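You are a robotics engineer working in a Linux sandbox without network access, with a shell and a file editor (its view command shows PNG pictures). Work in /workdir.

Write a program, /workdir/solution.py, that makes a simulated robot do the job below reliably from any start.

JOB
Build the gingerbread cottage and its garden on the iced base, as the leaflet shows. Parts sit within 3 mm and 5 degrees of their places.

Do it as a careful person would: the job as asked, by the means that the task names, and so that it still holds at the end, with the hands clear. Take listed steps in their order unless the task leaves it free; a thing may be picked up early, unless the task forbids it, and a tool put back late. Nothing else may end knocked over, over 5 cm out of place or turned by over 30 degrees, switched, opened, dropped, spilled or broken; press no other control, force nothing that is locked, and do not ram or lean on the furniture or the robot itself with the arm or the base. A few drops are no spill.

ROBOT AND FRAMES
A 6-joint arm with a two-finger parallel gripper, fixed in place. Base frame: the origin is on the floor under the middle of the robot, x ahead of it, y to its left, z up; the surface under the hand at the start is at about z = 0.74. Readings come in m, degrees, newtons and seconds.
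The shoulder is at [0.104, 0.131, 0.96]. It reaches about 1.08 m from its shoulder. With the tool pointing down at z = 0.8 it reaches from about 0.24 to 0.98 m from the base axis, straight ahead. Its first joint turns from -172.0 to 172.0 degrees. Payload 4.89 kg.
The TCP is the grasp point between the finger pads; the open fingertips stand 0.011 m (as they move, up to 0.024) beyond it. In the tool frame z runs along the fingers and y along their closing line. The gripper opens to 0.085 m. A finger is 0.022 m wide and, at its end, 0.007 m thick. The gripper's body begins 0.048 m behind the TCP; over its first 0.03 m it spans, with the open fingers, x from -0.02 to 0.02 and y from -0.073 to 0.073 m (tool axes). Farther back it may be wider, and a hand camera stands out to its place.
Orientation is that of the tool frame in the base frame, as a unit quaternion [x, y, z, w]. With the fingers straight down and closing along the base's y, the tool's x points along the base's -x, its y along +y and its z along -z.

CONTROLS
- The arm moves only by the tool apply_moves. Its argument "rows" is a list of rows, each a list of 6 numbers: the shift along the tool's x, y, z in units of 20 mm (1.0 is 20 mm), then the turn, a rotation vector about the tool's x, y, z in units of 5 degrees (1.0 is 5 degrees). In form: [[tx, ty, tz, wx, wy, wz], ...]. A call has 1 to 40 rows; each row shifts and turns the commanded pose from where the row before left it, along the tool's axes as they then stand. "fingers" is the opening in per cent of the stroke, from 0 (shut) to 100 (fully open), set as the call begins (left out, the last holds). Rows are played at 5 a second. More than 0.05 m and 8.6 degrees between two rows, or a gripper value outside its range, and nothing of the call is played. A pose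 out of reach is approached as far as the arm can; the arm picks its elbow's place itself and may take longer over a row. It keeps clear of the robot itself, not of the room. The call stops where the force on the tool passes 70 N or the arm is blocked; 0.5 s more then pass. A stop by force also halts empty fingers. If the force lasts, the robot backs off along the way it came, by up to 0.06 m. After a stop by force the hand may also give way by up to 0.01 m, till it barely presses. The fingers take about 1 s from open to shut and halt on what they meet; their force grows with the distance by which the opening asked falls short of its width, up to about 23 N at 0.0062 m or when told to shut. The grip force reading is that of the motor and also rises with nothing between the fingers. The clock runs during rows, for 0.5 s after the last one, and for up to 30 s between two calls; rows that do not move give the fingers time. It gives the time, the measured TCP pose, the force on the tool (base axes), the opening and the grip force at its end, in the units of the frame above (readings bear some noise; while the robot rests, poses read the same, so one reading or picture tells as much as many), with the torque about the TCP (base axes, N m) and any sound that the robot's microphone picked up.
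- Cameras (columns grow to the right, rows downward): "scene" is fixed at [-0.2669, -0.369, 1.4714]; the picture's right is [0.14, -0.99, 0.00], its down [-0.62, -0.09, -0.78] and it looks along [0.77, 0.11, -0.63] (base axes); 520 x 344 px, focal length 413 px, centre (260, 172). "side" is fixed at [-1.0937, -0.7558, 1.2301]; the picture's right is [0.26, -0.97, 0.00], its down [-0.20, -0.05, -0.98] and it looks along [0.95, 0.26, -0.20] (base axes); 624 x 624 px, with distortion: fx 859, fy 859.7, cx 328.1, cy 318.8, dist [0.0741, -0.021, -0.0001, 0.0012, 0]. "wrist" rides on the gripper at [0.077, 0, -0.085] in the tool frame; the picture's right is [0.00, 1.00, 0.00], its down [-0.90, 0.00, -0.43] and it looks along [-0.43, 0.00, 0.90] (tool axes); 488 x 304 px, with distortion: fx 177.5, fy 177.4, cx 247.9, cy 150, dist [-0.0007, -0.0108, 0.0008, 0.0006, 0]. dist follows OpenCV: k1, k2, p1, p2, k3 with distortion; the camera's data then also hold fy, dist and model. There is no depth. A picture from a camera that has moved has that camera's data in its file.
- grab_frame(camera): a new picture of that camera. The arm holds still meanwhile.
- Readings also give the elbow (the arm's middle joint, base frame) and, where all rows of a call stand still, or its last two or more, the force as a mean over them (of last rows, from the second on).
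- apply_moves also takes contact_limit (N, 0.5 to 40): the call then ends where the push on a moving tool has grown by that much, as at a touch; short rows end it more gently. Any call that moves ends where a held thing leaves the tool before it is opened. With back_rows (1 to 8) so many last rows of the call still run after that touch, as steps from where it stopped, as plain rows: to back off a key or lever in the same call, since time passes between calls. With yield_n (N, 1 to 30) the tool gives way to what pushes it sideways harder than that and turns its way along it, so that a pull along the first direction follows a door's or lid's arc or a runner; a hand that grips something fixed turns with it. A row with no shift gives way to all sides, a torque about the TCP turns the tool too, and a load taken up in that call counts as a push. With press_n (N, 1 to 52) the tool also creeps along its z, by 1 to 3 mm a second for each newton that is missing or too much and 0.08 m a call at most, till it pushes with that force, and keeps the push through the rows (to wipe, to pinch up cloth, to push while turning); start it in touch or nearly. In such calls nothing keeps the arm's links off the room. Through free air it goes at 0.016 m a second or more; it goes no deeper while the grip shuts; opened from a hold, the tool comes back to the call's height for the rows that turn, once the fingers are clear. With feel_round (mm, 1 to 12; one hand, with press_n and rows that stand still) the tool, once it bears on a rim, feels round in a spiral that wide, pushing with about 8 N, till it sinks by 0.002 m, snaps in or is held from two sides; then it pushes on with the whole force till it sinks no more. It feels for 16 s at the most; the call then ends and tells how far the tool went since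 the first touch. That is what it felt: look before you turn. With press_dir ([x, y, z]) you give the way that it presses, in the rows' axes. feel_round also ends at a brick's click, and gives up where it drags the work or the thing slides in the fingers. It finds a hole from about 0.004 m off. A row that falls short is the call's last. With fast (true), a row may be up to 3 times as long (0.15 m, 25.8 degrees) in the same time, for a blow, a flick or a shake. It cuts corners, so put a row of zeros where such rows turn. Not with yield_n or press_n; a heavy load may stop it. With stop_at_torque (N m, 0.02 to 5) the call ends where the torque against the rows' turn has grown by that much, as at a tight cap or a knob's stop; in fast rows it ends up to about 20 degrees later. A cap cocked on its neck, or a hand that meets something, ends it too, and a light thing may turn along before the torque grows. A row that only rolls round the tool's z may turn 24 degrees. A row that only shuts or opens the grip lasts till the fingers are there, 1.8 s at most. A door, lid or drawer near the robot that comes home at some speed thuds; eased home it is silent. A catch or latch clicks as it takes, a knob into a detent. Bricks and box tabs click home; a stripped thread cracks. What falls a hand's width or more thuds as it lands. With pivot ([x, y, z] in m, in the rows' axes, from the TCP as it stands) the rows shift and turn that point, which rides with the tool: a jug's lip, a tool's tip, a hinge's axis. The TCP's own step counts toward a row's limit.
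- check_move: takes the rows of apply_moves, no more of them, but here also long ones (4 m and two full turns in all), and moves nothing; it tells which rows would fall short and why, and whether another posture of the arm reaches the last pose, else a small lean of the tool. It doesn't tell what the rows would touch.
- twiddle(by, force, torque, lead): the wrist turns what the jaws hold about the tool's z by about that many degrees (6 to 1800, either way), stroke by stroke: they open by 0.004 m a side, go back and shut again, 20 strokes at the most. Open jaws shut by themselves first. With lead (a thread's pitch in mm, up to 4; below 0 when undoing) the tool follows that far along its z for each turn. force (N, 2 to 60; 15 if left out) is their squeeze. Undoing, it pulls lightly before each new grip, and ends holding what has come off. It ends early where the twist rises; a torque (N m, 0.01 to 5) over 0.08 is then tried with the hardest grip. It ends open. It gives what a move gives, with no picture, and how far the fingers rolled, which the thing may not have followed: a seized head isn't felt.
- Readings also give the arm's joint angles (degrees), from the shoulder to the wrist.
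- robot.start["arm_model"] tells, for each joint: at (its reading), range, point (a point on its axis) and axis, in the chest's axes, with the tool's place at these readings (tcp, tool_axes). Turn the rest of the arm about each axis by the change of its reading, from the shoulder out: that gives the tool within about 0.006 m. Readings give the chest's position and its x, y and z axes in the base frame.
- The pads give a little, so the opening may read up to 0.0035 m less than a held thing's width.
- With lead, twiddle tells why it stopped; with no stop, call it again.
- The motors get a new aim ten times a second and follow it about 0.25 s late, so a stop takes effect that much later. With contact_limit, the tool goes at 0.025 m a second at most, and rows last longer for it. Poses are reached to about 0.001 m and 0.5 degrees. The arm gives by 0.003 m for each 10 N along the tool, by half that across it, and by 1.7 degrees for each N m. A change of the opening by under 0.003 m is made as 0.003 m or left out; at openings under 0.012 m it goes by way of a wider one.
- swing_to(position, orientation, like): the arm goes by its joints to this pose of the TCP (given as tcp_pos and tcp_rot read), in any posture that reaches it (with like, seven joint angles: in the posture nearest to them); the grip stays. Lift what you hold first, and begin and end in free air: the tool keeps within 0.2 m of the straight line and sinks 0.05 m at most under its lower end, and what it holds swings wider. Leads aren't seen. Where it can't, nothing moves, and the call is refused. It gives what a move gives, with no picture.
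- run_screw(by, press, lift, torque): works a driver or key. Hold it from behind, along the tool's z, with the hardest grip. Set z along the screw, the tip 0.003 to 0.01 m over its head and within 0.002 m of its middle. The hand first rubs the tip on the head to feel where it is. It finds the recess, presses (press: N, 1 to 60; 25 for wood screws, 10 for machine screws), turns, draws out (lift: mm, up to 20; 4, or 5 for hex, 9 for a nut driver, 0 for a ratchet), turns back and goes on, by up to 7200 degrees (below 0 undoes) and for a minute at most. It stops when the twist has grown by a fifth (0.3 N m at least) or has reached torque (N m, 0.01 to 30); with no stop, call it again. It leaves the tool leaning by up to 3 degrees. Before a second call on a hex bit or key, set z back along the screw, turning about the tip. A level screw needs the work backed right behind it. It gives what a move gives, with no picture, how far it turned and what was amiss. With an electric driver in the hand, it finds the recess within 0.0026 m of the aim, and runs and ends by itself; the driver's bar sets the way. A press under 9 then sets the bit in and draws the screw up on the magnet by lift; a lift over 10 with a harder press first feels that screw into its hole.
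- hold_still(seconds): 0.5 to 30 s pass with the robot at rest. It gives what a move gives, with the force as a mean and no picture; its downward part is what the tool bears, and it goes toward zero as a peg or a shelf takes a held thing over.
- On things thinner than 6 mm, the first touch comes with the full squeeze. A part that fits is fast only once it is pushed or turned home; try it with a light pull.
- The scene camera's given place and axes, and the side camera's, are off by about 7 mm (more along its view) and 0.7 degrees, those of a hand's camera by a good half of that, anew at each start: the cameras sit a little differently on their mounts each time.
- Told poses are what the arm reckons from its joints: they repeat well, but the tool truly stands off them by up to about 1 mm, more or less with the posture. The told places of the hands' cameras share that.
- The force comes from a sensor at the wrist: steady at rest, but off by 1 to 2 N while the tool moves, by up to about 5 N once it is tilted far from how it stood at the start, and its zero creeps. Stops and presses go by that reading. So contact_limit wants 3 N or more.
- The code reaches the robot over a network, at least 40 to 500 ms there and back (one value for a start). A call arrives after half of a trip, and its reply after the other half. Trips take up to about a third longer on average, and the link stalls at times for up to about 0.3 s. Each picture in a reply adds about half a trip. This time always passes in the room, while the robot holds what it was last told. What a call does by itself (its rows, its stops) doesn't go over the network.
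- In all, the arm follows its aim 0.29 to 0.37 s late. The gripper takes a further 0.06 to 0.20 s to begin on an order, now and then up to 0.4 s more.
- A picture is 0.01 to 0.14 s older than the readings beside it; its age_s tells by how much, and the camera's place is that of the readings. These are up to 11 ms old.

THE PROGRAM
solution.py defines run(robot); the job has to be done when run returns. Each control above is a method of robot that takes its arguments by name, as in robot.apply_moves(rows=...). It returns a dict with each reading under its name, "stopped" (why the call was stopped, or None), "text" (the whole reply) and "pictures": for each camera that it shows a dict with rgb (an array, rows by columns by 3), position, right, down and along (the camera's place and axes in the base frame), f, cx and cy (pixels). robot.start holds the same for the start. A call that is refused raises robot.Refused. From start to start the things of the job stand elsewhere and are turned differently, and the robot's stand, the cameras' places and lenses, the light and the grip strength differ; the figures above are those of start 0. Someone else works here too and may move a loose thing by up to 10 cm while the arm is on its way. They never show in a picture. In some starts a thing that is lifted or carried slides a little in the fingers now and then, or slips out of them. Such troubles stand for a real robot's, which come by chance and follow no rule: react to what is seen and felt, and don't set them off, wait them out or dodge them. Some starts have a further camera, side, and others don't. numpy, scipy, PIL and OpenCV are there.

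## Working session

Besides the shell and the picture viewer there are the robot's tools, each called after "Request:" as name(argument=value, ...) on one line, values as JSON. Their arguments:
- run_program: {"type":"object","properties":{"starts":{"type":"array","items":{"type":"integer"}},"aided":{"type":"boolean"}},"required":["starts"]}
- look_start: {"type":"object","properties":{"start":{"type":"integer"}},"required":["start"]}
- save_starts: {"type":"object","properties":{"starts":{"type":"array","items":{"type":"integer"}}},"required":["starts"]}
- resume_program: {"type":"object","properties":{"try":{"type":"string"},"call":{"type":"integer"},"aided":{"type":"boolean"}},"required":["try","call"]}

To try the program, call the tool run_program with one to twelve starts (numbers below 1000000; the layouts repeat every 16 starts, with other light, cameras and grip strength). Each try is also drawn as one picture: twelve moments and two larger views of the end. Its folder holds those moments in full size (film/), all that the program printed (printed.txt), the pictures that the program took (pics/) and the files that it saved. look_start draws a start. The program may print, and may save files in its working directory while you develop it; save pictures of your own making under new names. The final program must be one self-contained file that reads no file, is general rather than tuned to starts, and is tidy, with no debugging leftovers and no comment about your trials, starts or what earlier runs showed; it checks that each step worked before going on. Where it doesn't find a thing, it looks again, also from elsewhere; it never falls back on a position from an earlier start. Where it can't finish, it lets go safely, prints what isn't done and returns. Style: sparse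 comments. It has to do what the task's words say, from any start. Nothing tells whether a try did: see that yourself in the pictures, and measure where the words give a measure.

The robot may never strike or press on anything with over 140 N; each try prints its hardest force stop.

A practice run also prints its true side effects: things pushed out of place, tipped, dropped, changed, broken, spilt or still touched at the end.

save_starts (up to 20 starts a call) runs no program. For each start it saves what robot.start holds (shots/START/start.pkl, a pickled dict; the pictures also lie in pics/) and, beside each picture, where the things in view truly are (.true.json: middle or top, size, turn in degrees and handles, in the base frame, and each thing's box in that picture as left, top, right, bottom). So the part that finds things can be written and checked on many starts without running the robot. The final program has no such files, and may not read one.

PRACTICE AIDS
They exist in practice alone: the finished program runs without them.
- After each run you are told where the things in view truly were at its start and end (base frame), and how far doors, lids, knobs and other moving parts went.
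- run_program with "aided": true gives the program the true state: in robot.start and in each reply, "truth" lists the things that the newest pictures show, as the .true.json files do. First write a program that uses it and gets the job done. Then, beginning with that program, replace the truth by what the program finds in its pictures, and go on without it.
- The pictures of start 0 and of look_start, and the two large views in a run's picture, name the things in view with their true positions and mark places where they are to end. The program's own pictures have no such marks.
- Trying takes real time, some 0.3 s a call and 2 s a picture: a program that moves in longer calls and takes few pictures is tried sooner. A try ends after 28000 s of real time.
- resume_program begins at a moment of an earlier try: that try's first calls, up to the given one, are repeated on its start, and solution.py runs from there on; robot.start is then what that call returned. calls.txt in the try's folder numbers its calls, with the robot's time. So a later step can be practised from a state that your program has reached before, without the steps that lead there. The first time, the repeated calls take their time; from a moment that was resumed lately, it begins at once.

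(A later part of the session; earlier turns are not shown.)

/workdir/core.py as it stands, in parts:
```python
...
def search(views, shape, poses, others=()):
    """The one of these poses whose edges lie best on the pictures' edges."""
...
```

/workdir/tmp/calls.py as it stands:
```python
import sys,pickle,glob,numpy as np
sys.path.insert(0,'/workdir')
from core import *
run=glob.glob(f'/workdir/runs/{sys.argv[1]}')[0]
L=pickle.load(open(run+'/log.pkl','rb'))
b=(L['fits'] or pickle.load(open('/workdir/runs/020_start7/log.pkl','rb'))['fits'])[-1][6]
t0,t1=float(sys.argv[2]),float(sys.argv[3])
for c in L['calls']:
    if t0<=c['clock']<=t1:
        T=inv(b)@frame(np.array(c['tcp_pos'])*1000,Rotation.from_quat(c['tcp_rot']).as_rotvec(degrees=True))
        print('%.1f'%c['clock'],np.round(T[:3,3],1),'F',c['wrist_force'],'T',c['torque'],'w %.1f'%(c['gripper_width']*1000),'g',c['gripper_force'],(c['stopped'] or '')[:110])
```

```bash
cd /workdir && python3 tmp/ev.py 054 ; grep -v "^ *$" runs/054_start75/printed.txt | cut -c1-200 | tail -70; grep -hE "^[a-z ]+: " runs/054_start*/printed.txt | sort | uniq -c
```

```text
054_start212 door 0.4 loll 1.4/2 notc 1.2 poin 0.6 roofL 0.8 roofR 0.7 stic 1.1 wallL 0.2 wallR 0.6 wind 0.5
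054_start233 door 0.6 loll 0.4/0 notc 0.7 poin 0.7 roofL 1.3 roofR 0.6 stic 1.3 wallL 0.7 wallR 0.2 wind 0.5
054_start64 door 0.4 loll 0.7/0 notc 0.9 poin 0.9 roofL 0.6 roofR 0.3 stic 1.1 wallL 0.3 wallR 0.4 wind 0.3
054_start65 door 0.4 loll 1.0/0 notc 0.9 poin 0.5 roofL 0.8 roofR 0.5 stic 0.6 wallL 0.8 wallR 0.1 wind 1.0
054_start67 door 0.8 loll 0.3/0 notc 0.7 poin 0.4 roofL 1.1 roofR 0.5 stic 0.7 wallL 0.6 wallR 0.8 wind 0.2
054_start68 door 0.6 loll 1.5/2 notc 1.1 poin 1.2 roofL 1.4 roofR 0.3 stic 1.3 wallL 0.2 wallR 0.8 wind 0.5
054_start69 door 0.5 loll 1.1/0 notc 0.3 poin 1.0 roofL 0.8 roofR 0.8 stic 0.5 wallL 0.8 wallR 0.4 wind 1.1
054_start70 door 0.8 loll 1.3/2 notc 0.7 poin 0.7 roofL 1.1 roofR 0.8 stic 0.8 wallL 0.3 wallR 0.4 wind 1.2
054_start72 door 1.3 loll 0.9/1 notc 0.5 poin 0.5 roofL 2.5 roofR 0.4 stic 1.4 wallL 0.3 wallR 0.6 wind 0.6
054_start74 door 1.2 loll 1.1/0 notc 0.8 poin 0.9 roofL 0.5 roofR 0.1 stic 1.0 wallL 0.1 wallR 0.8 wind 0.5
054_start75 door 281.2 loll 270.0/79 notc 202.9 poin 284.2 roofR 255.5 stic 406.6 wallL 229.2 wind 278.0
054_start76 door 0.8 loll 0.9/0 notc 1.1 poin 0.7 roofL 1.9 roofR 1.1 stic 1.0 wallL 1.2 wallR 0.7 wind 1.1
door [-0.2  0.3  0. ] [0.5 0.5 0. ]
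loll [ 0.2 -0.5 -0.3] [0.6 0.5 0. ]
notc [-0.4 -0.3  0. ] [0.6 0.4 0. ]
poin [ 0.1 -0.3  0. ] [0.5 0.5 0. ]
roofL [-0.3  0.8 -0. ] [0.6 0.8 0. ]
roofR [ 0.2  0.1 -0. ] [0.5 0.4 0. ]
stic [-0.2 -0.  -0.5] [0.7 0.4 0. ]
wallL [ 0.1 -0.   0. ] [0.3 0.5 0. ]
wallR [0.1 0.2 0. ] [0.3 0.4 0. ]
wind [-0.2  0.4  0. ] [0.5 0.4 0. ]
  grip Clasp w 7 [0.0, 0.0, 70.0] [-180.0, 0.0, 0.0] tilt 4
  fit#12 WALL v[22, 23] 0.56 by [-0.0, 0.0, -0.3] [-0.1, -0.0, -0.0] at [-301.0, -29.9, -0.3] [-4.6, -0.0, 0.2]
  feel left 0.00 [-0.2  0.1  0.1]  [0.1 0.2 0.6] w 23.4 g 0.1
  grasped w 7.7 g 16.7 held [0.2, 2.2, 69.9] [179.4, -0.6, -0.0]
== rear_up right wall t=86 cpu 8 call 50
  !! t=89.1 ['stopped in row 5: the held thing left the tool; the commanded pose is now the measured one']
right wall: it slipped out of the fingers
  feel left 0.00 [0.1 0.3 0.4]  [ 0.7  0.3 -0.7] w 21.7 g 0.0
  feel left 0.00 [-0.1  0.2  0.5]  [ 0.   0.  -0.8] w 21.7 g 0.1
== hunt right wall t=96 cpu 8 call 54
  fit#13 WALL v[26, 27, 28] 0.67 by [1.3, 1.5, -0.7] [2.5, -1.8, 1.0] at [-303.3, -27.4, 9.1] [2.6, 117.1, 134.9]
  fit#14 WALL v[26, 27, 28] 0.45 by [0.0, 0.1, 2.4] [-0.9, 0.3, -0.9] at [-301.5, 36.1, 19.6] [99.7, -0.1, 0.1]
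  fit#15 WALL v[26, 27, 28] 0.73 by [-0.4, 0.1, -2.0] [1.1, 0.4, 1.5] at [-301.6, -28.4, 7.5] [0.1, 115.9, 137.7]
  fit#16 WALL v[26, 27, 28] 0.47 by [-0.0, -0.3, 2.4] [-1.1, 0.4, -1.3] at [-301.5, 36.1, 19.6] [99.8, -0.1, 0.1]
  fit#17 WALL v[26, 27, 28] 0.73 by [-0.3, -0.3, -2.0] [1.4, 0.3, 1.0] at [-301.5, -28.4, 7.5] [-0.2, -115.8, -137.6]
  fit#18 WALL v[26, 27, 28] 0.50 by [-0.0, -1.0, 2.4] [-1.3, 0.4, -0.9] at [-301.5, 36.1, 19.6] [99.9, 0.2, -0.0]
== fetch right wall t=114 cpu 12 call 65
right wall: the hand has no room to take it
  feel left 0.00 [0.5 0.1 0.2]  [ 0.3 -0.1 -0.6] w 78.4 g 0.1
== hunt right wall t=120 cpu 12 call 66
  fit#19 WALL v[31, 32, 33] 0.77 by [-0.6, 1.1, 0.9] [1.9, 0.6, 0.3] at [-301.1, -27.7, 14.2] [-0.1, 125.6, 128.3]
  fit#20 WALL v[31, 32, 33] 0.41 by [-0.2, -1.9, 0.8] [-4.5, 0.8, -0.5] at [-300.9, 36.7, 14.6] [88.6, -0.3, 0.1]
  fit#21 WALL v[31, 32, 33] 0.76 by [-0.6, 1.5, 0.9] [2.7, 0.6, 0.4] at [-301.2, -27.7, 14.2] [-0.1, 125.7, 128.2]
  fit#22 WALL v[31, 32, 33] 0.40 by [-0.1, -2.4, 0.8] [-5.1, 0.7, -0.5] at [-300.9, 36.7, 14.6] [88.7, -0.3, 0.1]
  fit#23 WALL v[31, 32, 33] 0.56 by [0.1, -2.8, -0.3] [-4.5, -0.1, -0.2] at [-300.9, -28.9, 15.5] [-90.2, 0.2, -0.0]
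  fit#24 WALL v[31, 32, 33] 0.38 by [0.2, 2.9, 0.9] [5.4, -0.2, 0.4] at [-300.9, 36.8, 14.8] [0.2, 126.0, -128.5]
== fetch right wall t=135 cpu 16 call 76
right wall: the hand has no room to take it
  feel left 0.00 [-0.3  0.5 -0.7]  [-0.5  0.  -0.9] w 78.4 g 0.0
  feel left 0.00 [0.4 0.2 0.1]  [-0.6  0.7 -0.2] w 78.4 g 0.1
== hunt right wall t=144 cpu 16 call 78
  fit#25 WALL v[36, 37, 38] 0.81 by [-0.3, -2.0, 1.2] [-5.5, -0.0, -1.2] at [-301.0, -27.9, 14.7] [-88.7, -0.0, -0.3]
  fit#26 WALL v[36, 37, 38] 0.39 by [0.3, 4.6, 0.1] [6.5, -0.1, 0.9] at [-300.8, 37.1, 15.8] [0.1, -127.6, 126.8]
  fit#27 WALL v[36, 37, 38] 0.80 by [0.4, -2.7, 1.0] [-4.9, -0.4, -0.2] at [-301.0, -27.9, 14.6] [-88.6, -0.1, -0.4]
  fit#28 WALL v[36, 37, 38] 0.36 by [0.1, 3.3, 0.3] [6.2, -0.6, -0.2] at [-300.9, 37.1, 15.7] [0.1, -127.4, 127.1]
  fit#29 WALL v[36, 37, 38] 0.80 by [-0.1, -3.1, 0.9] [-6.0, -0.1, -0.9] at [-301.0, -27.8, 14.5] [-88.5, -0.1, -0.4]
  fit#30 WALL v[36, 37, 38] 0.46 by [0.1, 3.7, -0.3] [6.3, -0.1, 0.6] at [-300.8, 37.9, 16.3] [-0.2, -128.5, 125.9]
== fetch right wall t=159 cpu 19 call 88
right wall: the hand has no room to take it
  feel left 0.00 [0.7 0.4 0.5]  [ 0.5  0.3 -1.1] w 78.4 g 0.1
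  feel left 0.00 [ 0.9 -0.3  1.1]  [-0.3 -0.1 -0.5] w 78.4 g 0.1
== hunt right wall t=168 cpu 19 call 90
  fit#31 WALL v[41, 42, 43] 0.81 by [0.1, -1.9, 0.7] [-3.9, -0.2, 0.1] at [-300.9, -27.9, 14.7] [-88.9, 0.1, 0.1]
  fit#32 WALL v[41, 42, 43] 0.36 by [0.1, 3.0, 0.4] [5.1, -0.2, -0.2] at [-300.8, 37.1, 15.5] [0.3, -127.1, 127.3]
  fit#33 WALL v[41, 42, 43] 0.79 by [0.1, -2.5, 1.0] [-7.0, -0.2, -0.2] at [-300.9, -27.9, 14.5] [-88.5, 0.1, 0.1]
  fit#34 WALL v[41, 42, 43] 0.46 by [-0.1, 4.6, -0.7] [6.0, -0.0, 0.1] at [-300.7, 38.2, 17.2] [-0.0, -129.8, 124.3]
  fit#35 WALL v[41, 42, 43] 0.35 by [2.1, -0.8, 0.6] [-0.2, -0.9, 0.5] at [-296.9, -22.8, -7.2] [-59.9, -11.7, -8.9]
  fit#36 WALL v[41, 42, 43] 0.21 by [0.3, 0.7, 1.2] [1.0, -1.1, -0.9] at [-304.0, 33.8, 22.5] [12.0, 145.1, -85.6]
== fetch right wall t=183 cpu 23 call 100
right wall: the hand has no room to take it
  feel left 0.00 [-0.2  0.9 -0. ]  [ 0.2  0.  -0.6] w 78.4 g 0.1
  feel left 0.00 [0.5 0.4 0. ]  [ 0.4 -0.1 -0.4] w 78.4 g 0.0
== hunt right wall t=192 cpu 23 call 102
  fit#37 WALL v[46, 47, 48] 0.49 by [0.0, 0.0, -1.9] [-3.9, -0.9, -0.7] at [-300.9, -29.4, 7.0] [-77.0, 0.7, 1.6]
  fit#38 WALL v[46, 47, 48] 0.32 by [1.0, 1.3, 2.7] [2.3, -0.2, 0.6] at [-301.2, 33.3, 24.6] [1.8, -141.3, 109.3]
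  fit#39 WALL v[46, 47, 48] 0.41 by [0.5, 0.0, -0.7] [0.3, -0.6, -1.0] at [-300.0, -27.8, 6.9] [-71.9, 1.0, 2.1]
  fit#40 WALL v[46, 47, 48] 0.27 by [0.5, -1.3, 1.2] [0.8, -0.4, 1.4] at [-300.6, 34.1, 28.2] [2.4, -144.0, 106.6]
  fit#41 WALL v[46, 47, 48] 0.30 by [0.4, -1.0, 1.0] [-1.1, -0.5, 0.5] at [-291.1, -20.1, -17.3] [-66.2, -23.5, -25.4]
  fit#42 WALL v[46, 47, 48] 0.22 by [0.0, 0.2, -0.5] [1.7, -0.9, -0.5] at [-296.4, 41.1, 5.6] [33.1, 127.2, -87.2]
  fit#43 WALL v[49, 50, 51] 0.75 by [1.0, -0.5, -2.0] [-0.2, -1.3, 1.5] at [-301.1, -28.7, 9.0] [-80.5, 0.2, 0.6]
  fit#44 WALL v[49, 50, 51] 0.48 by [0.5, -0.3, 2.0] [0.3, -1.1, -1.1] at [-301.4, 36.3, 20.0] [0.2, -137.4, 116.3]
  fit#45 WALL v[49, 50, 51] 0.75 by [-0.5, 1.0, -2.1] [-0.3, 0.7, 0.4] at [-301.1, -28.7, 9.0] [-0.5, -115.6, -136.8]
  fit#46 WALL v[49, 50, 51] 0.49 by [-0.2, 1.4, 2.1] [0.2, 0.5, 0.0] at [-301.3, 36.3, 20.0] [99.4, 0.5, -0.2]
  fit#47 WALL v[49, 50, 51] 0.75 by [-0.2, 0.5, -2.1] [-0.3, 0.5, 0.5] at [-301.0, -28.8, 9.1] [-0.5, -115.7, -136.7]
  fit#48 WALL v[49, 50, 51] 0.50 by [-0.2, 0.8, 2.1] [0.2, 0.3, -0.1] at [-301.3, 36.3, 20.1] [99.4, 0.5, -0.2]
== fetch right wall t=222 cpu 30 call 118
right wall: the hand has no room to take it
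  feel left 0.00 [-0.4  0.6  0.1]  [-0.9  0.   0. ] w 78.4 g 0.1
Stopped: the right wall could not be put in its place. Not done: right wall, left wall, window gable, door gable, left roof, right roof, candy stick, notched tree, pointed tree, lollipop
END t=229 cpu 30 views 52 not done: ['right wall', 'left wall', 'window gable', 'door gable', 'left roof', 'right roof', 'candy stick', 'notched tree', 'pointed tree', 'lollipop']
      1 lollipop: it did not go into its hole
      1 right wall: it slipped out of the fingers
      5 right wall: the hand has no room to take it
```

View /workdir/runs/054_start75/film.png

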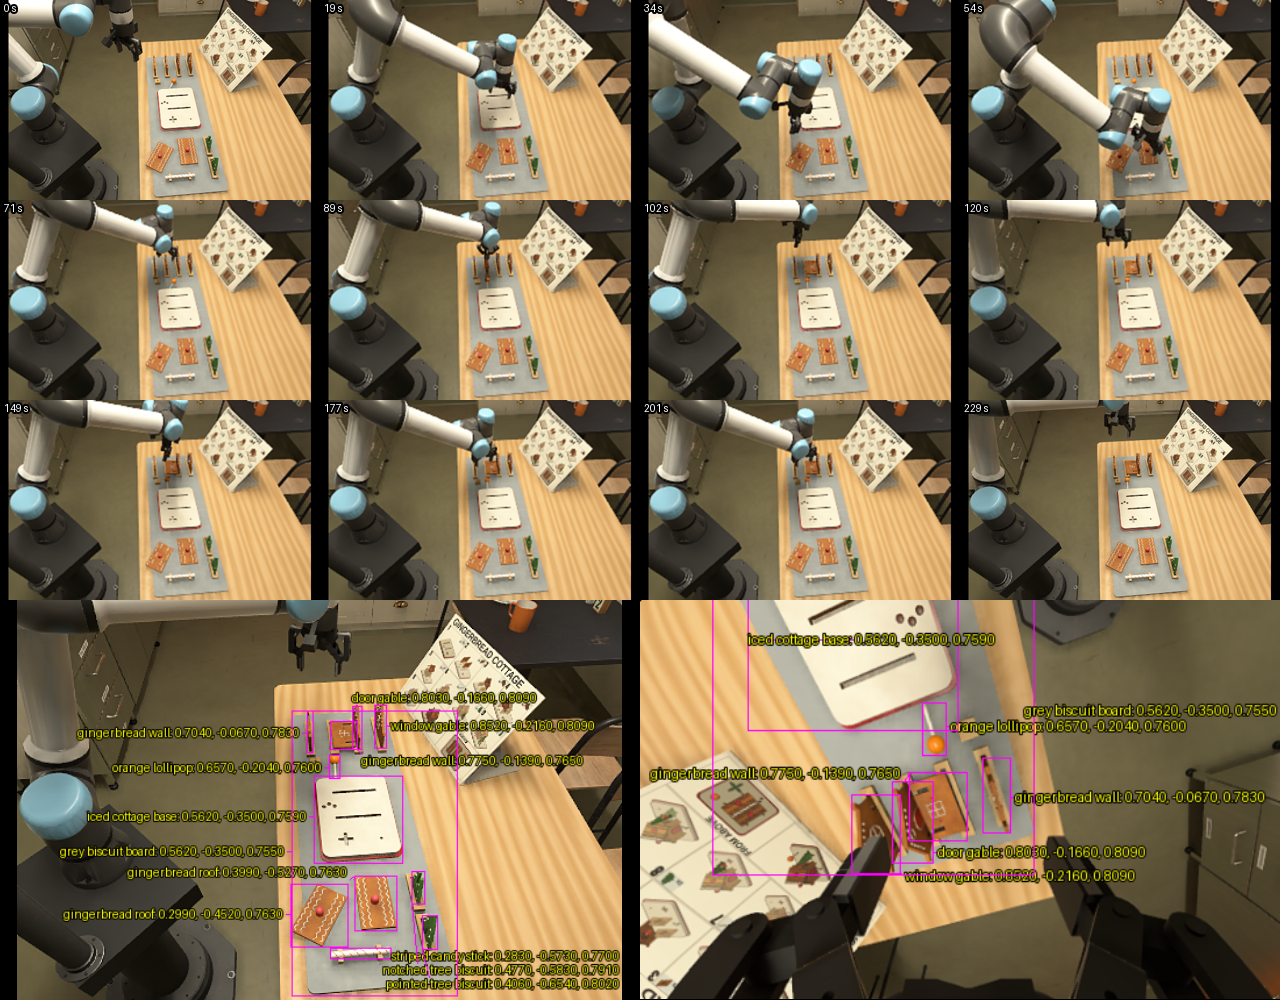

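```bash
cd /workdir && grep -v "^ *$" runs/054_start75/printed.txt | cut -c1-200 | head -32; python3 tmp/calls.py 054_start75 60 100; grep -c "grip Clasp" runs/05[24]_start*/printed.txt; grep -h "grip Clasp" runs/04[56]_start*/printed.txt runs/05[24]_start*/printed.txt | awk '{print $7}' | sort | uniq -c
```

```text
  fit#0 BASE_TOP v[3] 0.99 by [1.2, -0.5, 5.5] [0.0, 0.0, 0.2] at [559.8, -349.5, 755.5] [-0.0, -0.0, -134.8]
  fit#1 BASE_TOP v[4] 1.00 by [0.4, 0.2, -0.8] [0.1, -0.1, -0.1] at [-0.6, 2.2, -0.8] [0.1, -0.1, -0.1]
  fit#2 BASE_TOP v[5] 0.99 by [-0.2, 0.4, -1.7] [0.2, -0.1, -0.1] at [-1.2, -0.6, -1.7] [0.2, -0.1, -0.1]
  fit#3 BASE_TOP v[6] 1.00 by [-0.3, -0.5, -0.8] [0.1, -0.1, -0.1] at [-1.3, 3.5, -0.8] [0.1, -0.1, -0.1]
  fit#4 BASE_TOP v[7] 0.99 by [0.4, -0.3, -1.7] [0.1, -0.2, -0.0] at [-1.6, 4.7, -1.7] [0.1, -0.2, -0.0]
  fit#5 BASE_TOP v[8] 1.00 by [-0.1, 0.2, -1.8] [0.1, -0.1, -0.1] at [2.9, 1.2, -1.8] [0.1, -0.1, -0.1]
  fit#6 BASE_TOP v[9] 1.00 by [-0.1, 0.4, -0.7] [0.2, -0.1, -0.1] at [0.9, 1.4, -0.7] [0.2, -0.1, -0.1]
  mount [-2.2, 0.4, 5.1] [0.1, 0.3, -0.7] board [561.5, -351.4, 749.8] [-0.0, -0.0, -134.1] tint [1.02 1.   1.02]
== hunt left roof t=28 cpu 6 call 14
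  fit#7 ROOF v[12, 13] 0.81 by [0.1, 0.5, 0.1] [-0.1, -0.0, 0.0] at [255.7, -117.8, 0.1] [-0.0, -0.1, 58.0]
== hunt right roof t=42 cpu 6 call 23
  fit#8 ROOF v[16, 17] 0.83 by [-0.0, -0.0, 0.1] [-0.0, -0.0, 0.0] at [239.6, 5.9, 0.1] [-0.0, -0.0, -90.0]
== hunt lollipop t=54 cpu 7 call 31
  fit#9 BALL v[20, 21] 0.95 by [-0.0, -0.2, -0.2] [0.0, 0.0, 0.0] at [-184.8, 4.7, 15.6] [0.0, 0.0, 134.1]
  fit#10 LOLLIPOP v[20, 21] 0.88 by [-0.1, -0.0, -0.1] [1.3, 2.8, 0.0] at [-184.7, 4.7, 15.7] [-99.8, 28.1, 117.3]
== confirm right wall t=68 cpu 8 call 39
  fit#11 WALL v[22] 0.57 by [-0.0, 0.0, 0.1] [0.4, -0.0, 0.2] at [-301.0, -30.0, 0.1] [-4.5, -0.0, 0.2]
== fetch right wall t=71 cpu 8 call 41
  grip Clasp w 7 [0.0, 0.0, 70.0] [-180.0, 0.0, 0.0] tilt 4
  fit#12 WALL v[22, 23] 0.56 by [-0.0, 0.0, -0.3] [-0.1, -0.0, -0.0] at [-301.0, -29.9, -0.3] [-4.6, -0.0, 0.2]
  feel left 0.00 [-0.2  0.1  0.1]  [0.1 0.2 0.6] w 23.4 g 0.1
  grasped w 7.7 g 16.7 held [0.2, 2.2, 69.9] [179.4, -0.6, -0.0]
== rear_up right wall t=86 cpu 8 call 50
  !! t=89.1 ['stopped in row 5: the held thing left the tool; the commanded pose is now the measured one']
right wall: it slipped out of the fingers
  feel left 0.00 [0.1 0.3 0.4]  [ 0.7  0.3 -0.7] w 21.7 g 0.0
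  feel left 0.00 [-0.1  0.2  0.5]  [ 0.   0.  -0.8] w 21.7 g 0.1
== hunt right wall t=96 cpu 8 call 54
  fit#13 WALL v[26, 27, 28] 0.67 by [1.3, 1.5, -0.7] [2.5, -1.8, 1.0] at [-303.3, -27.4, 9.1] [2.6, 117.1, 134.9]
  fit#14 WALL v[26, 27, 28] 0.45 by [0.0, 0.1, 2.4] [-0.9, 0.3, -0.9] at [-301.5, 36.1, 19.6] [99.7, -0.1, 0.1]
  fit#15 WALL v[26, 27, 28] 0.73 by [-0.4, 0.1, -2.0] [1.1, 0.4, 1.5] at [-301.6, -28.4, 7.5] [0.1, 115.9, 137.7]
  fit#16 WALL v[26, 27, 28] 0.47 by [-0.0, -0.3, 2.4] [-1.1, 0.4, -1.3] at [-301.5, 36.1, 19.6] [99.8, -0.1, 0.1]
61.1 [-140.   -53.7  167.9] F [0.3, 0.8, 0.5] T [-0.11, 0.03, 0.03] w 78.4 g 0.0 
63.7 [-204.5  -13.7   83.8] F [0.2, 0.1, 0.7] T [-0.05, 0.02, 0.02] w 78.4 g 0.1 
68.0 [-166.4  -13.8   83.8] F [0.0, -0.4, 0.8] T [0.07, -0.04, -0.01] w 78.4 g 0.0 
71.0 [-299.6  -30.1   99.6] F [-0.1, -0.3, -0.5] T [0.04, -0.05, 0.0] w 78.4 g 0.1 
73.3 [-299.4  -30.1   99.5] F [-0.2, -0.2, 0.0] T [0.04, -0.05, 0.0] w 23.4 g 0.1 
75.5 [-301.   -21.3  105.5] F [-0.4, 0.9, 0.0] T [-0.11, -0.06, 0.0] w 23.4 g 0.1 
77.1 [-300.9  -21.6   99.6] F [0.1, 0.4, 0.4] T [-0.04, 0.0, 0.01] w 23.4 g 0.0 
79.3 [-301.3  -24.4   69.4] F [0.1, 0.2, 0.6] T [-0.03, -0.01, 0.01] w 23.4 g 0.1 
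80.8 [-301.3  -24.3   69.6] F [-0.4, 0.0, 0.7] T [0.0, -0.07, 0.01] w 13.6 g 0.1 
82.8 [-301.2  -23.8   70. ] F [1.0, -1.4, 0.7] T [-0.22, -0.18, -0.09] w 8.0 g 8.3 
84.2 [-301.2  -23.8   69.5] F [0.9, -0.2, 0.0] T [0.04, 0.12, 0.02] w 14.0 g 0.1 
86.1 [-301.3  -22.8   69.3] F [2.8, -2.7, 0.4] T [-0.18, -0.16, -0.18] w 7.7 g 16.7 
89.1 [-301.   -23.5  101.6] F [0.3, 0.3, 1.1] T [-0.08, 0.01, 0.01] w 3.5 g 0.0 stopped in row 5: the held thing left the tool; the commanded pose is now the measured one
90.7 [-301.   -23.6  101. ] F [0.0, 0.5, 0.2] T [-0.06, -0.01, 0.01] w 21.7 g 0.1 
92.8 [-300.9  -21.5  131.1] F [0.7, 0.3, -0.7] T [-0.03, 0.1, 0.0] w 21.7 g 0.0 
95.8 [-301.1  -21.5  181. ] F [0.0, 0.0, -0.8] T [0.02, 0.01, 0.0] w 21.7 g 0.1 
97.8 [-301.1  -21.5  181. ] F [0.2, 0.3, -0.5] T [-0.03, 0.02, 0.0] w 78.4 g 0.1 
runs/052_start64/printed.txt:6
runs/052_start65/printed.txt:0
runs/052_start66/printed.txt:6
runs/052_start67/printed.txt:7
runs/052_start71/printed.txt:6
runs/052_start73/printed.txt:6
runs/052_start78/printed.txt:6
runs/052_start79/printed.txt:7
runs/054_start212/printed.txt:6
runs/054_start233/printed.txt:6
runs/054_start64/printed.txt:6
runs/054_start65/printed.txt:6
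runs/054_start67/printed.txt:6
runs/054_start68/printed.txt:6
runs/054_start69/printed.txt:6
runs/054_start70/printed.txt:6
runs/054_start72/printed.txt:6
runs/054_start74/printed.txt:6
runs/054_start75/printed.txt:1
runs/054_start76/printed.txt:6
     81 102.0]
     41 107.5]
     81 66.0]
      1 70.0]
     40 72.0]
      3 99.7]
```

```bash
cd /workdir && grep -v "^ *$" runs/054_start72/printed.txt | cut -c1-170 | awk '/== fetch left roof/,/== confirm right/' | grep -v "T v" | head -30; grep -A3 "== confirm left roof" runs/054_start72/printed.txt | tail -4 | cut -c1-170; grep -B40 -A25 "did not go into its hole" runs/054_start*/printed.txt | cut -c1-190 | grep -v "T v"
```

```text
== fetch left roof t=263 cpu 12 call 132
== fetch left roof t=263 cpu 12 call 132
  grip Grip w 18 [0.0, 0.0, 32.0] [0.0, 180.0, 0.0] tilt 0
  fit#32 ROOF v[40] 1.00 by [0.2, -0.2, 0.5] [-0.1, 0.3, 0.1] at [240.2, -89.1, 0.6] [-0.2, 0.0, 90.0]
  feel left 0.00 [0.3 0.2 0.5]  [ 0.6 -0.6 -0.2] w 38.9 g 0.0
  grasped w 18.5 g 11.3 held [-0.3, -0.4, 32.0] [-0.2, 179.6, -0.2]
== put left roof t=276 cpu 13 call 139
  feel left 3.80 [-0.1 -0.3 -3.8] stop [-1.1  1.4  1.2] w 18.5 g 11.8
  feel left 0.00 [ 0.8 -0.3 -0.5]  [-2.2  0.2  1.9] w 18.5 g 11.3
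== confirm left roof t=303 cpu 13 call 149
  fit#33 ROOF v[41] 0.75 by [0.2, 0.1, -0.0] [0.1, -0.0, 0.0] at [-57.6, 5.9, 108.4] [-68.9, 0.1, 166.3]
  fit#34 BASE_TOP v[41] 0.99 by [-0.1, -0.3, -0.1] [0.0, 0.0, 0.0] at [-0.1, -0.3, -0.1] [0.0, 0.0, 0.0]
== confirm right roof t=310 cpu 13 call 151
== confirm left roof t=588 cpu 22 call 279
  fit#61 ROOF v[69] 0.87 by [0.5, 0.4, 0.0] [-0.1, -0.0, 0.1] at [-59.2, 6.6, 106.8] [68.8, 0.1, -166.2]
  fit#62 BASE_TOP v[69] 0.98 by [-0.4, -0.1, -0.1] [0.0, 0.0, 0.0] at [-0.4, -0.1, -0.1] [0.0, 0.0, 0.0]
== confirm right roof t=605 cpu 22 call 281
runs/054_start74/printed.txt-== confirm notched tree t=477 cpu 16 call 207
runs/054_start74/printed.txt-  fit#48 NOTCHED_TREE v[53] 0.69 by [-1.4, 0.7, -3.2] [-0.3, -1.2, -1.3] at [76.5, -34.2, 4.9] [-0.3, -1.0, -1.1]
runs/054_start74/printed.txt-  fit#49 NOTCHED_TREE v[53, 54] 0.66 by [0.8, 0.1, -1.0] [-0.2, -0.5, -1.2] at [77.7, -34.9, 7.1] [-0.2, -0.3, -1.0]
runs/054_start74/printed.txt-== confirm pointed tree t=485 cpu 17 call 211
runs/054_start74/printed.txt-  fit#50 POINTED_TREE v[55] 0.69 by [1.0, -0.2, -0.1] [0.2, 0.0, -0.0] at [325.0, 104.8, -0.1] [-0.5, 0.0, -0.0]
runs/054_start74/printed.txt-== fetch pointed tree t=490 cpu 17 call 213
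runs/054_start74/printed.txt-  grip Clasp w 7 [0.0, 0.0, 107.5] [-180.0, 0.0, 0.0] tilt 0
runs/054_start74/printed.txt-  fit#51 POINTED_TREE v[55, 56] 0.52 by [-0.2, 0.0, -0.1] [-0.2, 0.0, 0.0] at [324.8, 104.8, -0.2] [-0.7, 0.0, 0.0]
runs/054_start74/printed.txt-  feel left 0.00 [ 0.4 -0.3 -0.2]  [-0.1 -0.3 -0.2] w 22.1 g 0.0
runs/054_start74/printed.txt-  grasped w 7.0 g 2.4 held [-0.6, 0.7, 107.7] [179.8, -0.0, 0.2]
runs/054_start74/printed.txt-== put pointed tree t=508 cpu 17 call 222
runs/054_start74/printed.txt-  feel left 1.21 [-0.4 -0.1 -1.2] stop [0.  0.3 0.1] w 6.7 g 2.5
runs/054_start74/printed.txt-  touch-down: held [-0.6, 0.0, 107.5] [180.0, -0.0, -0.0]
runs/054_start74/printed.txt-  fit#52 POINTED_TREE v[57] 0.79 by [0.0, 0.2, 0.0] [-0.1, -0.0, 0.1] at [99.6, 18.0, 106.0] [-0.1, 0.2, -89.7]
runs/054_start74/printed.txt-  fit#53 BASE_TOP v[57] 0.93 by [0.0, -0.0, -0.1] [0.0, 0.0, -0.0] at [0.0, -0.0, -0.1] [0.0, 0.0, -0.0]
runs/054_start74/printed.txt-  feel left 2.31 [-0.3 -0.1 -2.3] stop [-0.5 -0.2 -0.4] w 6.7 g 2.7
runs/054_start74/printed.txt-== confirm pointed tree t=538 cpu 17 call 231
runs/054_start74/printed.txt-  fit#54 POINTED_TREE v[58] 0.69 by [-0.0, -0.2, -0.6] [0.1, -0.1, -0.5] at [77.4, -34.6, 7.1] [0.3, -0.4, -90.7]
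runs/054_start74/printed.txt-== confirm lollipop t=541 cpu 18 call 233
runs/054_start74/printed.txt-== confirm lollipop t=541 cpu 18 call 233
runs/054_start74/printed.txt-  fit#55 BALL v[59, 60] 0.79 by [-0.6, 0.3, -0.1] [0.0, 0.0, 0.0] at [-374.6, -173.1, 4.7] [0.0, 0.0, 135.1]
runs/054_start74/printed.txt-  fit#56 LOLLIPOP v[59, 60] 0.72 by [-0.1, 0.2, 0.1] [-1.1, 1.3, -0.0] at [-374.5, -173.3, 4.8] [91.8, 51.1, -92.1]
runs/054_start74/printed.txt-== fetch lollipop t=552 cpu 19 call 237
runs/054_start74/printed.txt-  grip Grip w 28.5 [-12.0, 3.0, 10.0] [-7.9, 136.9, -20.3] tilt 48
runs/054_start74/printed.txt-  fit#57 BALL v[61] 0.88 by [-0.2, 0.4, 0.0] [-0.0, 0.0, -0.0] at [-374.2, -173.6, 5.0] [91.8, 51.1, -92.1]
runs/054_start74/printed.txt-  feel left 0.00 [-0.6 -0.1  0.5]  [-1.  -0.6  0.4] w 42.9 g 0.1
runs/054_start74/printed.txt-  grasped w 28.2 g 8.9 held [-1.7, -0.1, 15.3] [7.9, -136.9, 20.1]
runs/054_start74/printed.txt-== put lollipop t=570 cpu 19 call 244
runs/054_start74/printed.txt-  feel left 8.23 [-5.4 -3.1 -5.5] stop [-0.2  0.1  0.8] w 27.5 g 8.7
runs/054_start74/printed.txt-  fit#58 BASE_TOP v[62] 0.97 by [-0.0, -0.1, 0.5] [0.0, 0.0, -0.0] at [-0.0, -0.1, 0.5] [0.0, 0.0, -0.0]
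runs/054_start74/printed.txt-  feel left 11.80 [-7.2 -3.8 -8.6] stop [-0.2  1.8  0. ] w 27.5 g 9.2
runs/054_start74/printed.txt-  feel left 11.50 [-7.  -3.5 -8.4] stop [-0.2  1.2  0.3] w 27.5 g 9.6
runs/054_start74/printed.txt-  feel left 10.80 [-6.7 -3.6 -7.7] stop [-0.5  1.   1.3] w 27.5 g 9.8
runs/054_start74/printed.txt-  feel left 10.50 [-6.5 -3.1 -7.7] stop [-0.2  0.9  0.2] w 27.5 g 8.9
runs/054_start74/printed.txt-  feel left 9.31 [-5.3 -3.6 -6.8] stop [-0.6  0.9 -0.3] w 27.5 g 9.0
runs/054_start74/printed.txt-== put_aside lollipop t=633 cpu 23 call 269
runs/054_start74/printed.txt-  rest at [210.4, -9.6, 14.4] [70.5, 68.3, -70.7]
runs/054_start74/printed.txt-  feel left 4.77 [ 3.7  0.4 -3. ] stop [-0.6  0.6  0.7] w 27.5 g 9.2
runs/054_start74/printed.txt:lollipop: it did not go into its hole
runs/054_start74/printed.txt-  feel left 0.00 [-0.6  0.6 -0.3]  [-0.4 -0.1  0.4] w 42.9 g 0.0
runs/054_start74/printed.txt-  feel left 0.00 [-0.9  0.4 -1.2]  [-0.7  0.2  0.2] w 42.9 g 0.2
runs/054_start74/printed.txt-== confirm left roof t=662 cpu 23 call 277
runs/054_start74/printed.txt-  landed off 2.01 mm 0.21 deg
runs/054_start74/printed.txt-  fit#59 ROOF v[63] 0.70 by [0.6, -0.5, 0.0] [-0.0, -0.0, -0.2] at [-58.6, 5.5, 107.4] [-68.8, -0.2, 166.2]
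runs/054_start74/printed.txt-  fit#60 BASE_TOP v[63] 1.00 by [-0.2, -0.2, 0.0] [0.0, 0.0, 0.0] at [-0.2, -0.2, 0.0] [0.0, 0.0, 0.0]
runs/054_start74/printed.txt-== confirm right roof t=667 cpu 24 call 279
runs/054_start74/printed.txt-  fit#61 ROOF v[64] 0.78 by [1.5, 0.1, -0.1] [-0.0, 0.0, -0.1] at [-1.5, 5.1, 107.4] [-0.1, 45.0, -0.1]
runs/054_start74/printed.txt-  fit#62 BASE_TOP v[64] 0.95 by [0.3, -0.1, -0.2] [0.0, 0.0, -0.0] at [0.3, -0.1, -0.2] [0.0, 0.0, -0.0]
runs/054_start74/printed.txt-== confirm candy stick t=672 cpu 24 call 281
runs/054_start74/printed.txt-  fit#63 STICK v[65] 0.90 by [-0.4, -0.2, -0.3] [-0.0, 0.0, 0.6] at [-30.8, 6.4, 142.3] [0.3, -0.2, 0.3]
runs/054_start74/printed.txt-== confirm lollipop t=677 cpu 24 call 283
runs/054_start74/printed.txt-== confirm lollipop t=677 cpu 24 call 283
runs/054_start74/printed.txt-  fit#64 BALL v[66, 67] 0.83 by [0.1, 0.0, 0.2] [0.0, 0.0, 0.0] at [212.2, -9.3, 14.7] [0.0, 0.0, 135.1]
runs/054_start74/printed.txt-  fit#65 LOLLIPOP v[66, 67] 0.83 by [-0.1, -0.0, 0.0] [0.5, 1.0, 0.0] at [212.2, -9.3, 14.8] [64.4, 62.7, -73.9]
runs/054_start74/printed.txt-== fetch lollipop t=686 cpu 25 call 287
runs/054_start74/printed.txt-  grip Grip w 28.5 [-14.4, -1.6, 6.5] [-5.9, 121.1, 4.2] tilt 24
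runs/054_start74/printed.txt-  fit#66 BALL v[68] 1.00 by [-0.0, 0.0, 0.1] [-0.0, -0.0, -0.0] at [212.2, -9.4, 14.9] [64.4, 62.7, -73.9]
runs/054_start74/printed.txt-  feel left 0.00 [-0.6  0.   0.1]  [-0.4 -0.1  0.6] w 42.9 g 0.0
runs/054_start74/printed.txt-  grasped w 28.5 g 9.7 held [-1.4, -0.1, 15.9] [6.0, -121.3, -4.3]
runs/054_start74/printed.txt-== put lollipop t=704 cpu 25 call 293
runs/054_start74/printed.txt-  feel left 8.72 [-7.2 -0.5 -4.9] stop [-0.3  1.2  0.8] w 28.2 g 9.3
runs/054_start74/printed.txt-  fit#67 BASE_TOP v[69] 0.90 by [-0.0, -0.3, 0.3] [0.0, 0.0, -0.0] at [-0.0, -0.3, 0.3] [0.0, 0.0, -0.0]
runs/054_start74/printed.txt-  feel left 3.92 [-3.4  0.4 -1.9] stop [-0.5  0.4  1.8] w 28.2 g 9.0
```

```bash
cd /workdir && python3 - <<'E'
import glob,re,numpy as np
rows=[];seen=set()
for d in sorted(glob.glob('runs/04[0-7]_start*')+glob.glob('runs/05*_start*')):
    t=open(d+'/printed.txt').read()
    m=re.search(r'mount \[([^\]]*)\] \[([^\]]*)\] board \[([^\]]*)\] \[([^\]]*)\]',t)
    n=d.split('start')[1]
    if not m or n in seen: continue
    seen.add(n)
    v=[np.array(eval('['+g+']')) for g in m.groups()]
    ex=(v[2][0]-526.8+17.68)%35.355-17.68; ey=(v[2][1]+314.6+17.68)%35.355-17.68
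    rows.append([ex,ey,v[2][2]-750,v[3][2]+135,*v[0],*v[1]]); print(d[5:],np.round(rows[-1],1).tolist())
r=np.array(rows); print(r.mean(0).round(2),r.std(0).round(2)); print(np.corrcoef(r[:,3],r[:,9]))
E
```

```text
040_start12 [-0.8, 0.5, -0.8, 0.0, -0.3, -0.1, 4.5, -0.1, 0.4, -0.4]
040_start5 [-0.1, -2.0, -0.1, -0.2, -5.2, 3.1, 0.4, 0.4, -0.0, 0.0]
040_start6 [1.4, -0.4, -0.7, 0.1, 1.5, -2.5, -6.8, 0.4, 0.2, -0.5]
041_start17 [-0.2, -1.1, -0.9, 0.3, 2.3, -1.4, -0.5, 0.1, 0.2, -0.1]
041_start21 [0.9, 1.0, -1.7, 0.0, -1.0, 4.4, -7.3, 0.5, -0.2, -0.1]
041_start22 [-0.2, -0.5, -1.3, -0.1, -2.3, -4.3, 5.2, 0.1, -0.0, 0.1]
041_start23 [-1.3, -0.3, -0.9, -0.1, -1.4, 2.2, -4.1, 0.4, -0.1, -0.3]
041_start24 [1.0, 0.7, -1.2, 0.3, 0.8, 0.4, 4.6, -0.1, 0.4, -0.3]
041_start25 [0.1, 1.4, -0.7, 0.2, -3.1, 2.7, 1.5, 0.2, -0.1, -0.7]
041_start26 [1.6, -0.6, -0.9, 0.0, -0.8, -2.3, 4.2, 0.7, 0.1, -0.4]
041_start27 [-0.3, 0.3, -0.8, 0.0, -0.6, -2.3, 8.8, -0.1, -0.1, -0.0]
041_start28 [-0.3, -1.7, -0.6, 0.3, -3.6, 2.2, 0.9, 0.2, 0.2, -0.3]
045_start30 [-0.1, 0.8, -1.0, -0.4, 0.1, 0.1, -2.2, 0.1, -0.1, -0.1]
045_start31 [-0.4, -0.5, -0.6, -0.6, -0.8, 4.9, 2.0, 0.3, 0.0, 0.7]
045_start32 [0.0, -0.5, -0.4, 0.3, -0.1, 0.1, 2.4, 0.2, 0.3, -0.2]
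045_start33 [-0.3, -0.5, -0.4, -0.2, 1.6, 0.2, -5.6, -0.1, -0.2, 0.1]
045_start34 [0.4, 0.1, -0.3, 0.1, -0.5, -2.6, -1.5, -0.0, -0.0, -0.2]
045_start35 [0.0, 0.0, -0.7, -0.1, -1.2, 3.3, 5.1, -0.0, -0.2, 0.4]
045_start36 [-0.4, -0.2, -0.9, 0.1, 1.3, -4.5, -8.8, -0.1, -0.1, 0.2]
045_start37 [0.0, -0.9, -1.2, 0.2, -0.8, 1.7, 2.2, -0.2, 0.3, -0.8]
045_start38 [-0.5, -0.5, -0.5, -0.1, 1.1, 1.7, -0.8, 0.3, 0.1, -0.1]
045_start39 [-0.1, -0.3, -0.6, -0.1, -2.7, 1.7, 3.5, 0.2, -0.4, -0.1]
046_start40 [-0.3, -0.7, -0.3, -0.1, 0.6, -0.3, 2.7, -0.1, -0.2, -0.1]
046_start41 [-0.4, -0.3, -0.1, -0.1, -2.4, -3.6, 9.1, 0.5, 0.1, -0.5]
046_start42 [0.3, 0.7, -0.9, -0.3, -1.3, -1.7, -1.1, -0.3, -0.1, -0.2]
046_start43 [0.0, -0.0, -0.5, 0.1, -4.1, 1.8, 4.7, -0.2, -0.0, 0.0]
046_start44 [-0.1, -0.4, -0.7, 0.0, -1.2, 1.2, 10.7, 0.2, 0.3, -0.2]
046_start45 [-0.1, 0.0, -0.5, 0.1, -3.1, -0.6, 3.6, 0.4, -0.1, -0.0]
046_start46 [-0.1, -0.0, -0.4, -0.1, 0.0, 1.2, 4.4, 0.3, -0.4, 0.4]
046_start47 [-0.0, -0.8, -0.7, 0.1, -3.1, -2.5, 6.2, 0.3, -0.3, -0.3]
046_start48 [0.0, -0.5, -0.5, -0.1, 2.4, 0.1, -4.8, -0.3, -0.3, -0.1]
046_start49 [0.0, -0.5, -0.7, -0.3, 1.2, 2.0, 4.4, 0.3, 0.4, -0.0]
046_start50 [0.4, 0.4, 0.0, -0.3, 3.7, -1.2, 1.3, 0.3, -0.1, 0.4]
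046_start51 [0.5, -0.3, -0.9, 0.0, 1.0, -0.3, 5.2, -0.1, -0.1, -0.2]
047_start52 [0.9, -0.2, -0.1, -0.1, 2.0, 1.7, 4.3, 0.6, -0.3, 0.3]
047_start53 [-1.1, -1.2, -0.5, 0.0, -1.1, 4.7, 6.2, 0.2, 0.1, 0.1]
047_start54 [0.1, 0.0, -0.6, -0.1, 2.1, -1.0, -0.1, -0.1, -0.6, 0.1]
047_start55 [0.4, 0.0, -0.8, -0.1, -0.4, 5.0, -8.9, 0.4, 0.1, 0.3]
047_start56 [0.1, 0.8, -1.4, -0.2, -1.6, 2.8, -1.4, -0.1, -0.6, 0.2]
047_start57 [0.2, -0.2, -1.6, -0.1, -0.2, -1.8, 1.6, 0.5, 0.3, 0.4]
047_start58 [0.2, -0.4, -1.6, -0.2, 1.3, -2.0, -3.1, -0.0, -0.1, 0.1]
047_start59 [0.2, -0.1, -0.4, -0.4, 0.9, -1.5, 0.7, 0.1, -0.1, 0.1]
050_start60 [-0.2, 0.9, -0.4, 0.3, -1.5, -4.6, -9.0, -0.0, 0.2, -0.2]
050_start61 [0.0, 0.1, -0.6, -0.2, 2.5, -0.6, -4.2, -0.0, -0.6, 0.3]
050_start62 [0.9, -0.8, -0.6, 0.0, 3.6, -4.7, -2.8, 0.3, -0.1, 0.4]
050_start63 [-0.7, -0.2, -1.4, 0.3, -1.7, 2.9, 7.2, 0.2, 0.1, 0.2]
052_start64 [-0.1, -0.3, -1.1, -0.5, 4.2, -1.2, -2.5, -0.1, -0.3, 0.2]
052_start66 [0.4, -0.2, -0.1, 0.2, 2.3, -0.1, 3.9, 0.3, 0.1, -0.3]
052_start67 [0.2, 0.7, -0.5, -0.8, -1.0, 0.2, -1.5, -0.2, -0.4, 0.8]
052_start71 [-0.6, 1.1, -0.6, 0.1, -1.2, 2.4, -4.7, -0.4, -0.1, -0.1]
052_start73 [-0.4, -0.1, -0.8, 0.1, -2.7, 5.2, -7.0, 0.3, -0.3, -0.3]
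052_start78 [0.5, -0.0, -0.8, 0.1, -2.1, -0.5, 4.5, -0.3, 0.2, 0.2]
052_start79 [-0.2, -0.7, -0.8, -0.2, -1.4, -4.2, 8.0, 0.0, -0.3, 0.3]
054_start212 [-0.2, 0.4, -0.2, 0.1, -2.3, -1.5, -1.0, 0.3, 0.3, -0.2]
054_start233 [-0.1, -0.4, -0.3, -0.1, 2.3, -1.9, -0.7, 0.3, 0.1, -0.1]
054_start65 [-0.1, -0.3, 0.0, 0.0, 6.5, 0.0, -3.5, -0.1, 0.4, -0.0]
054_start68 [-0.2, 0.2, -1.2, -0.6, 4.0, -2.9, 3.9, 0.2, -0.1, 0.4]
054_start69 [0.1, -0.3, 0.6, 0.3, 1.3, 3.2, -6.3, -0.0, 0.1, -0.4]
054_start70 [0.4, 0.1, -1.1, 0.3, 2.7, -0.9, 3.6, 0.0, 0.1, -0.4]
054_start72 [1.4, 0.9, -1.4, -0.1, 5.9, -0.4, 2.6, 0.0, -0.4, -0.1]
054_start74 [-0.1, 0.1, -0.9, -0.1, -4.2, -0.4, 4.8, -0.2, -0.2, -0.2]
054_start75 [-0.7, -1.4, -0.2, 0.9, -2.2, 0.4, 5.1, 0.1, 0.3, -0.7]
054_start76 [0.4, 0.0, -1.0, -0.5, 0.2, -1.3, 1.4, -0.1, -0.4, 0.8]
[ 0.05 -0.15 -0.7  -0.04 -0.06  0.03  0.88  0.11 -0.04 -0.03] [0.54 0.65 0.43 0.27 2.4  2.48 4.72 0.24 0.26 0.33]
[[ 1.         -0.67469515]
 [-0.67469515  1.        ]]
```

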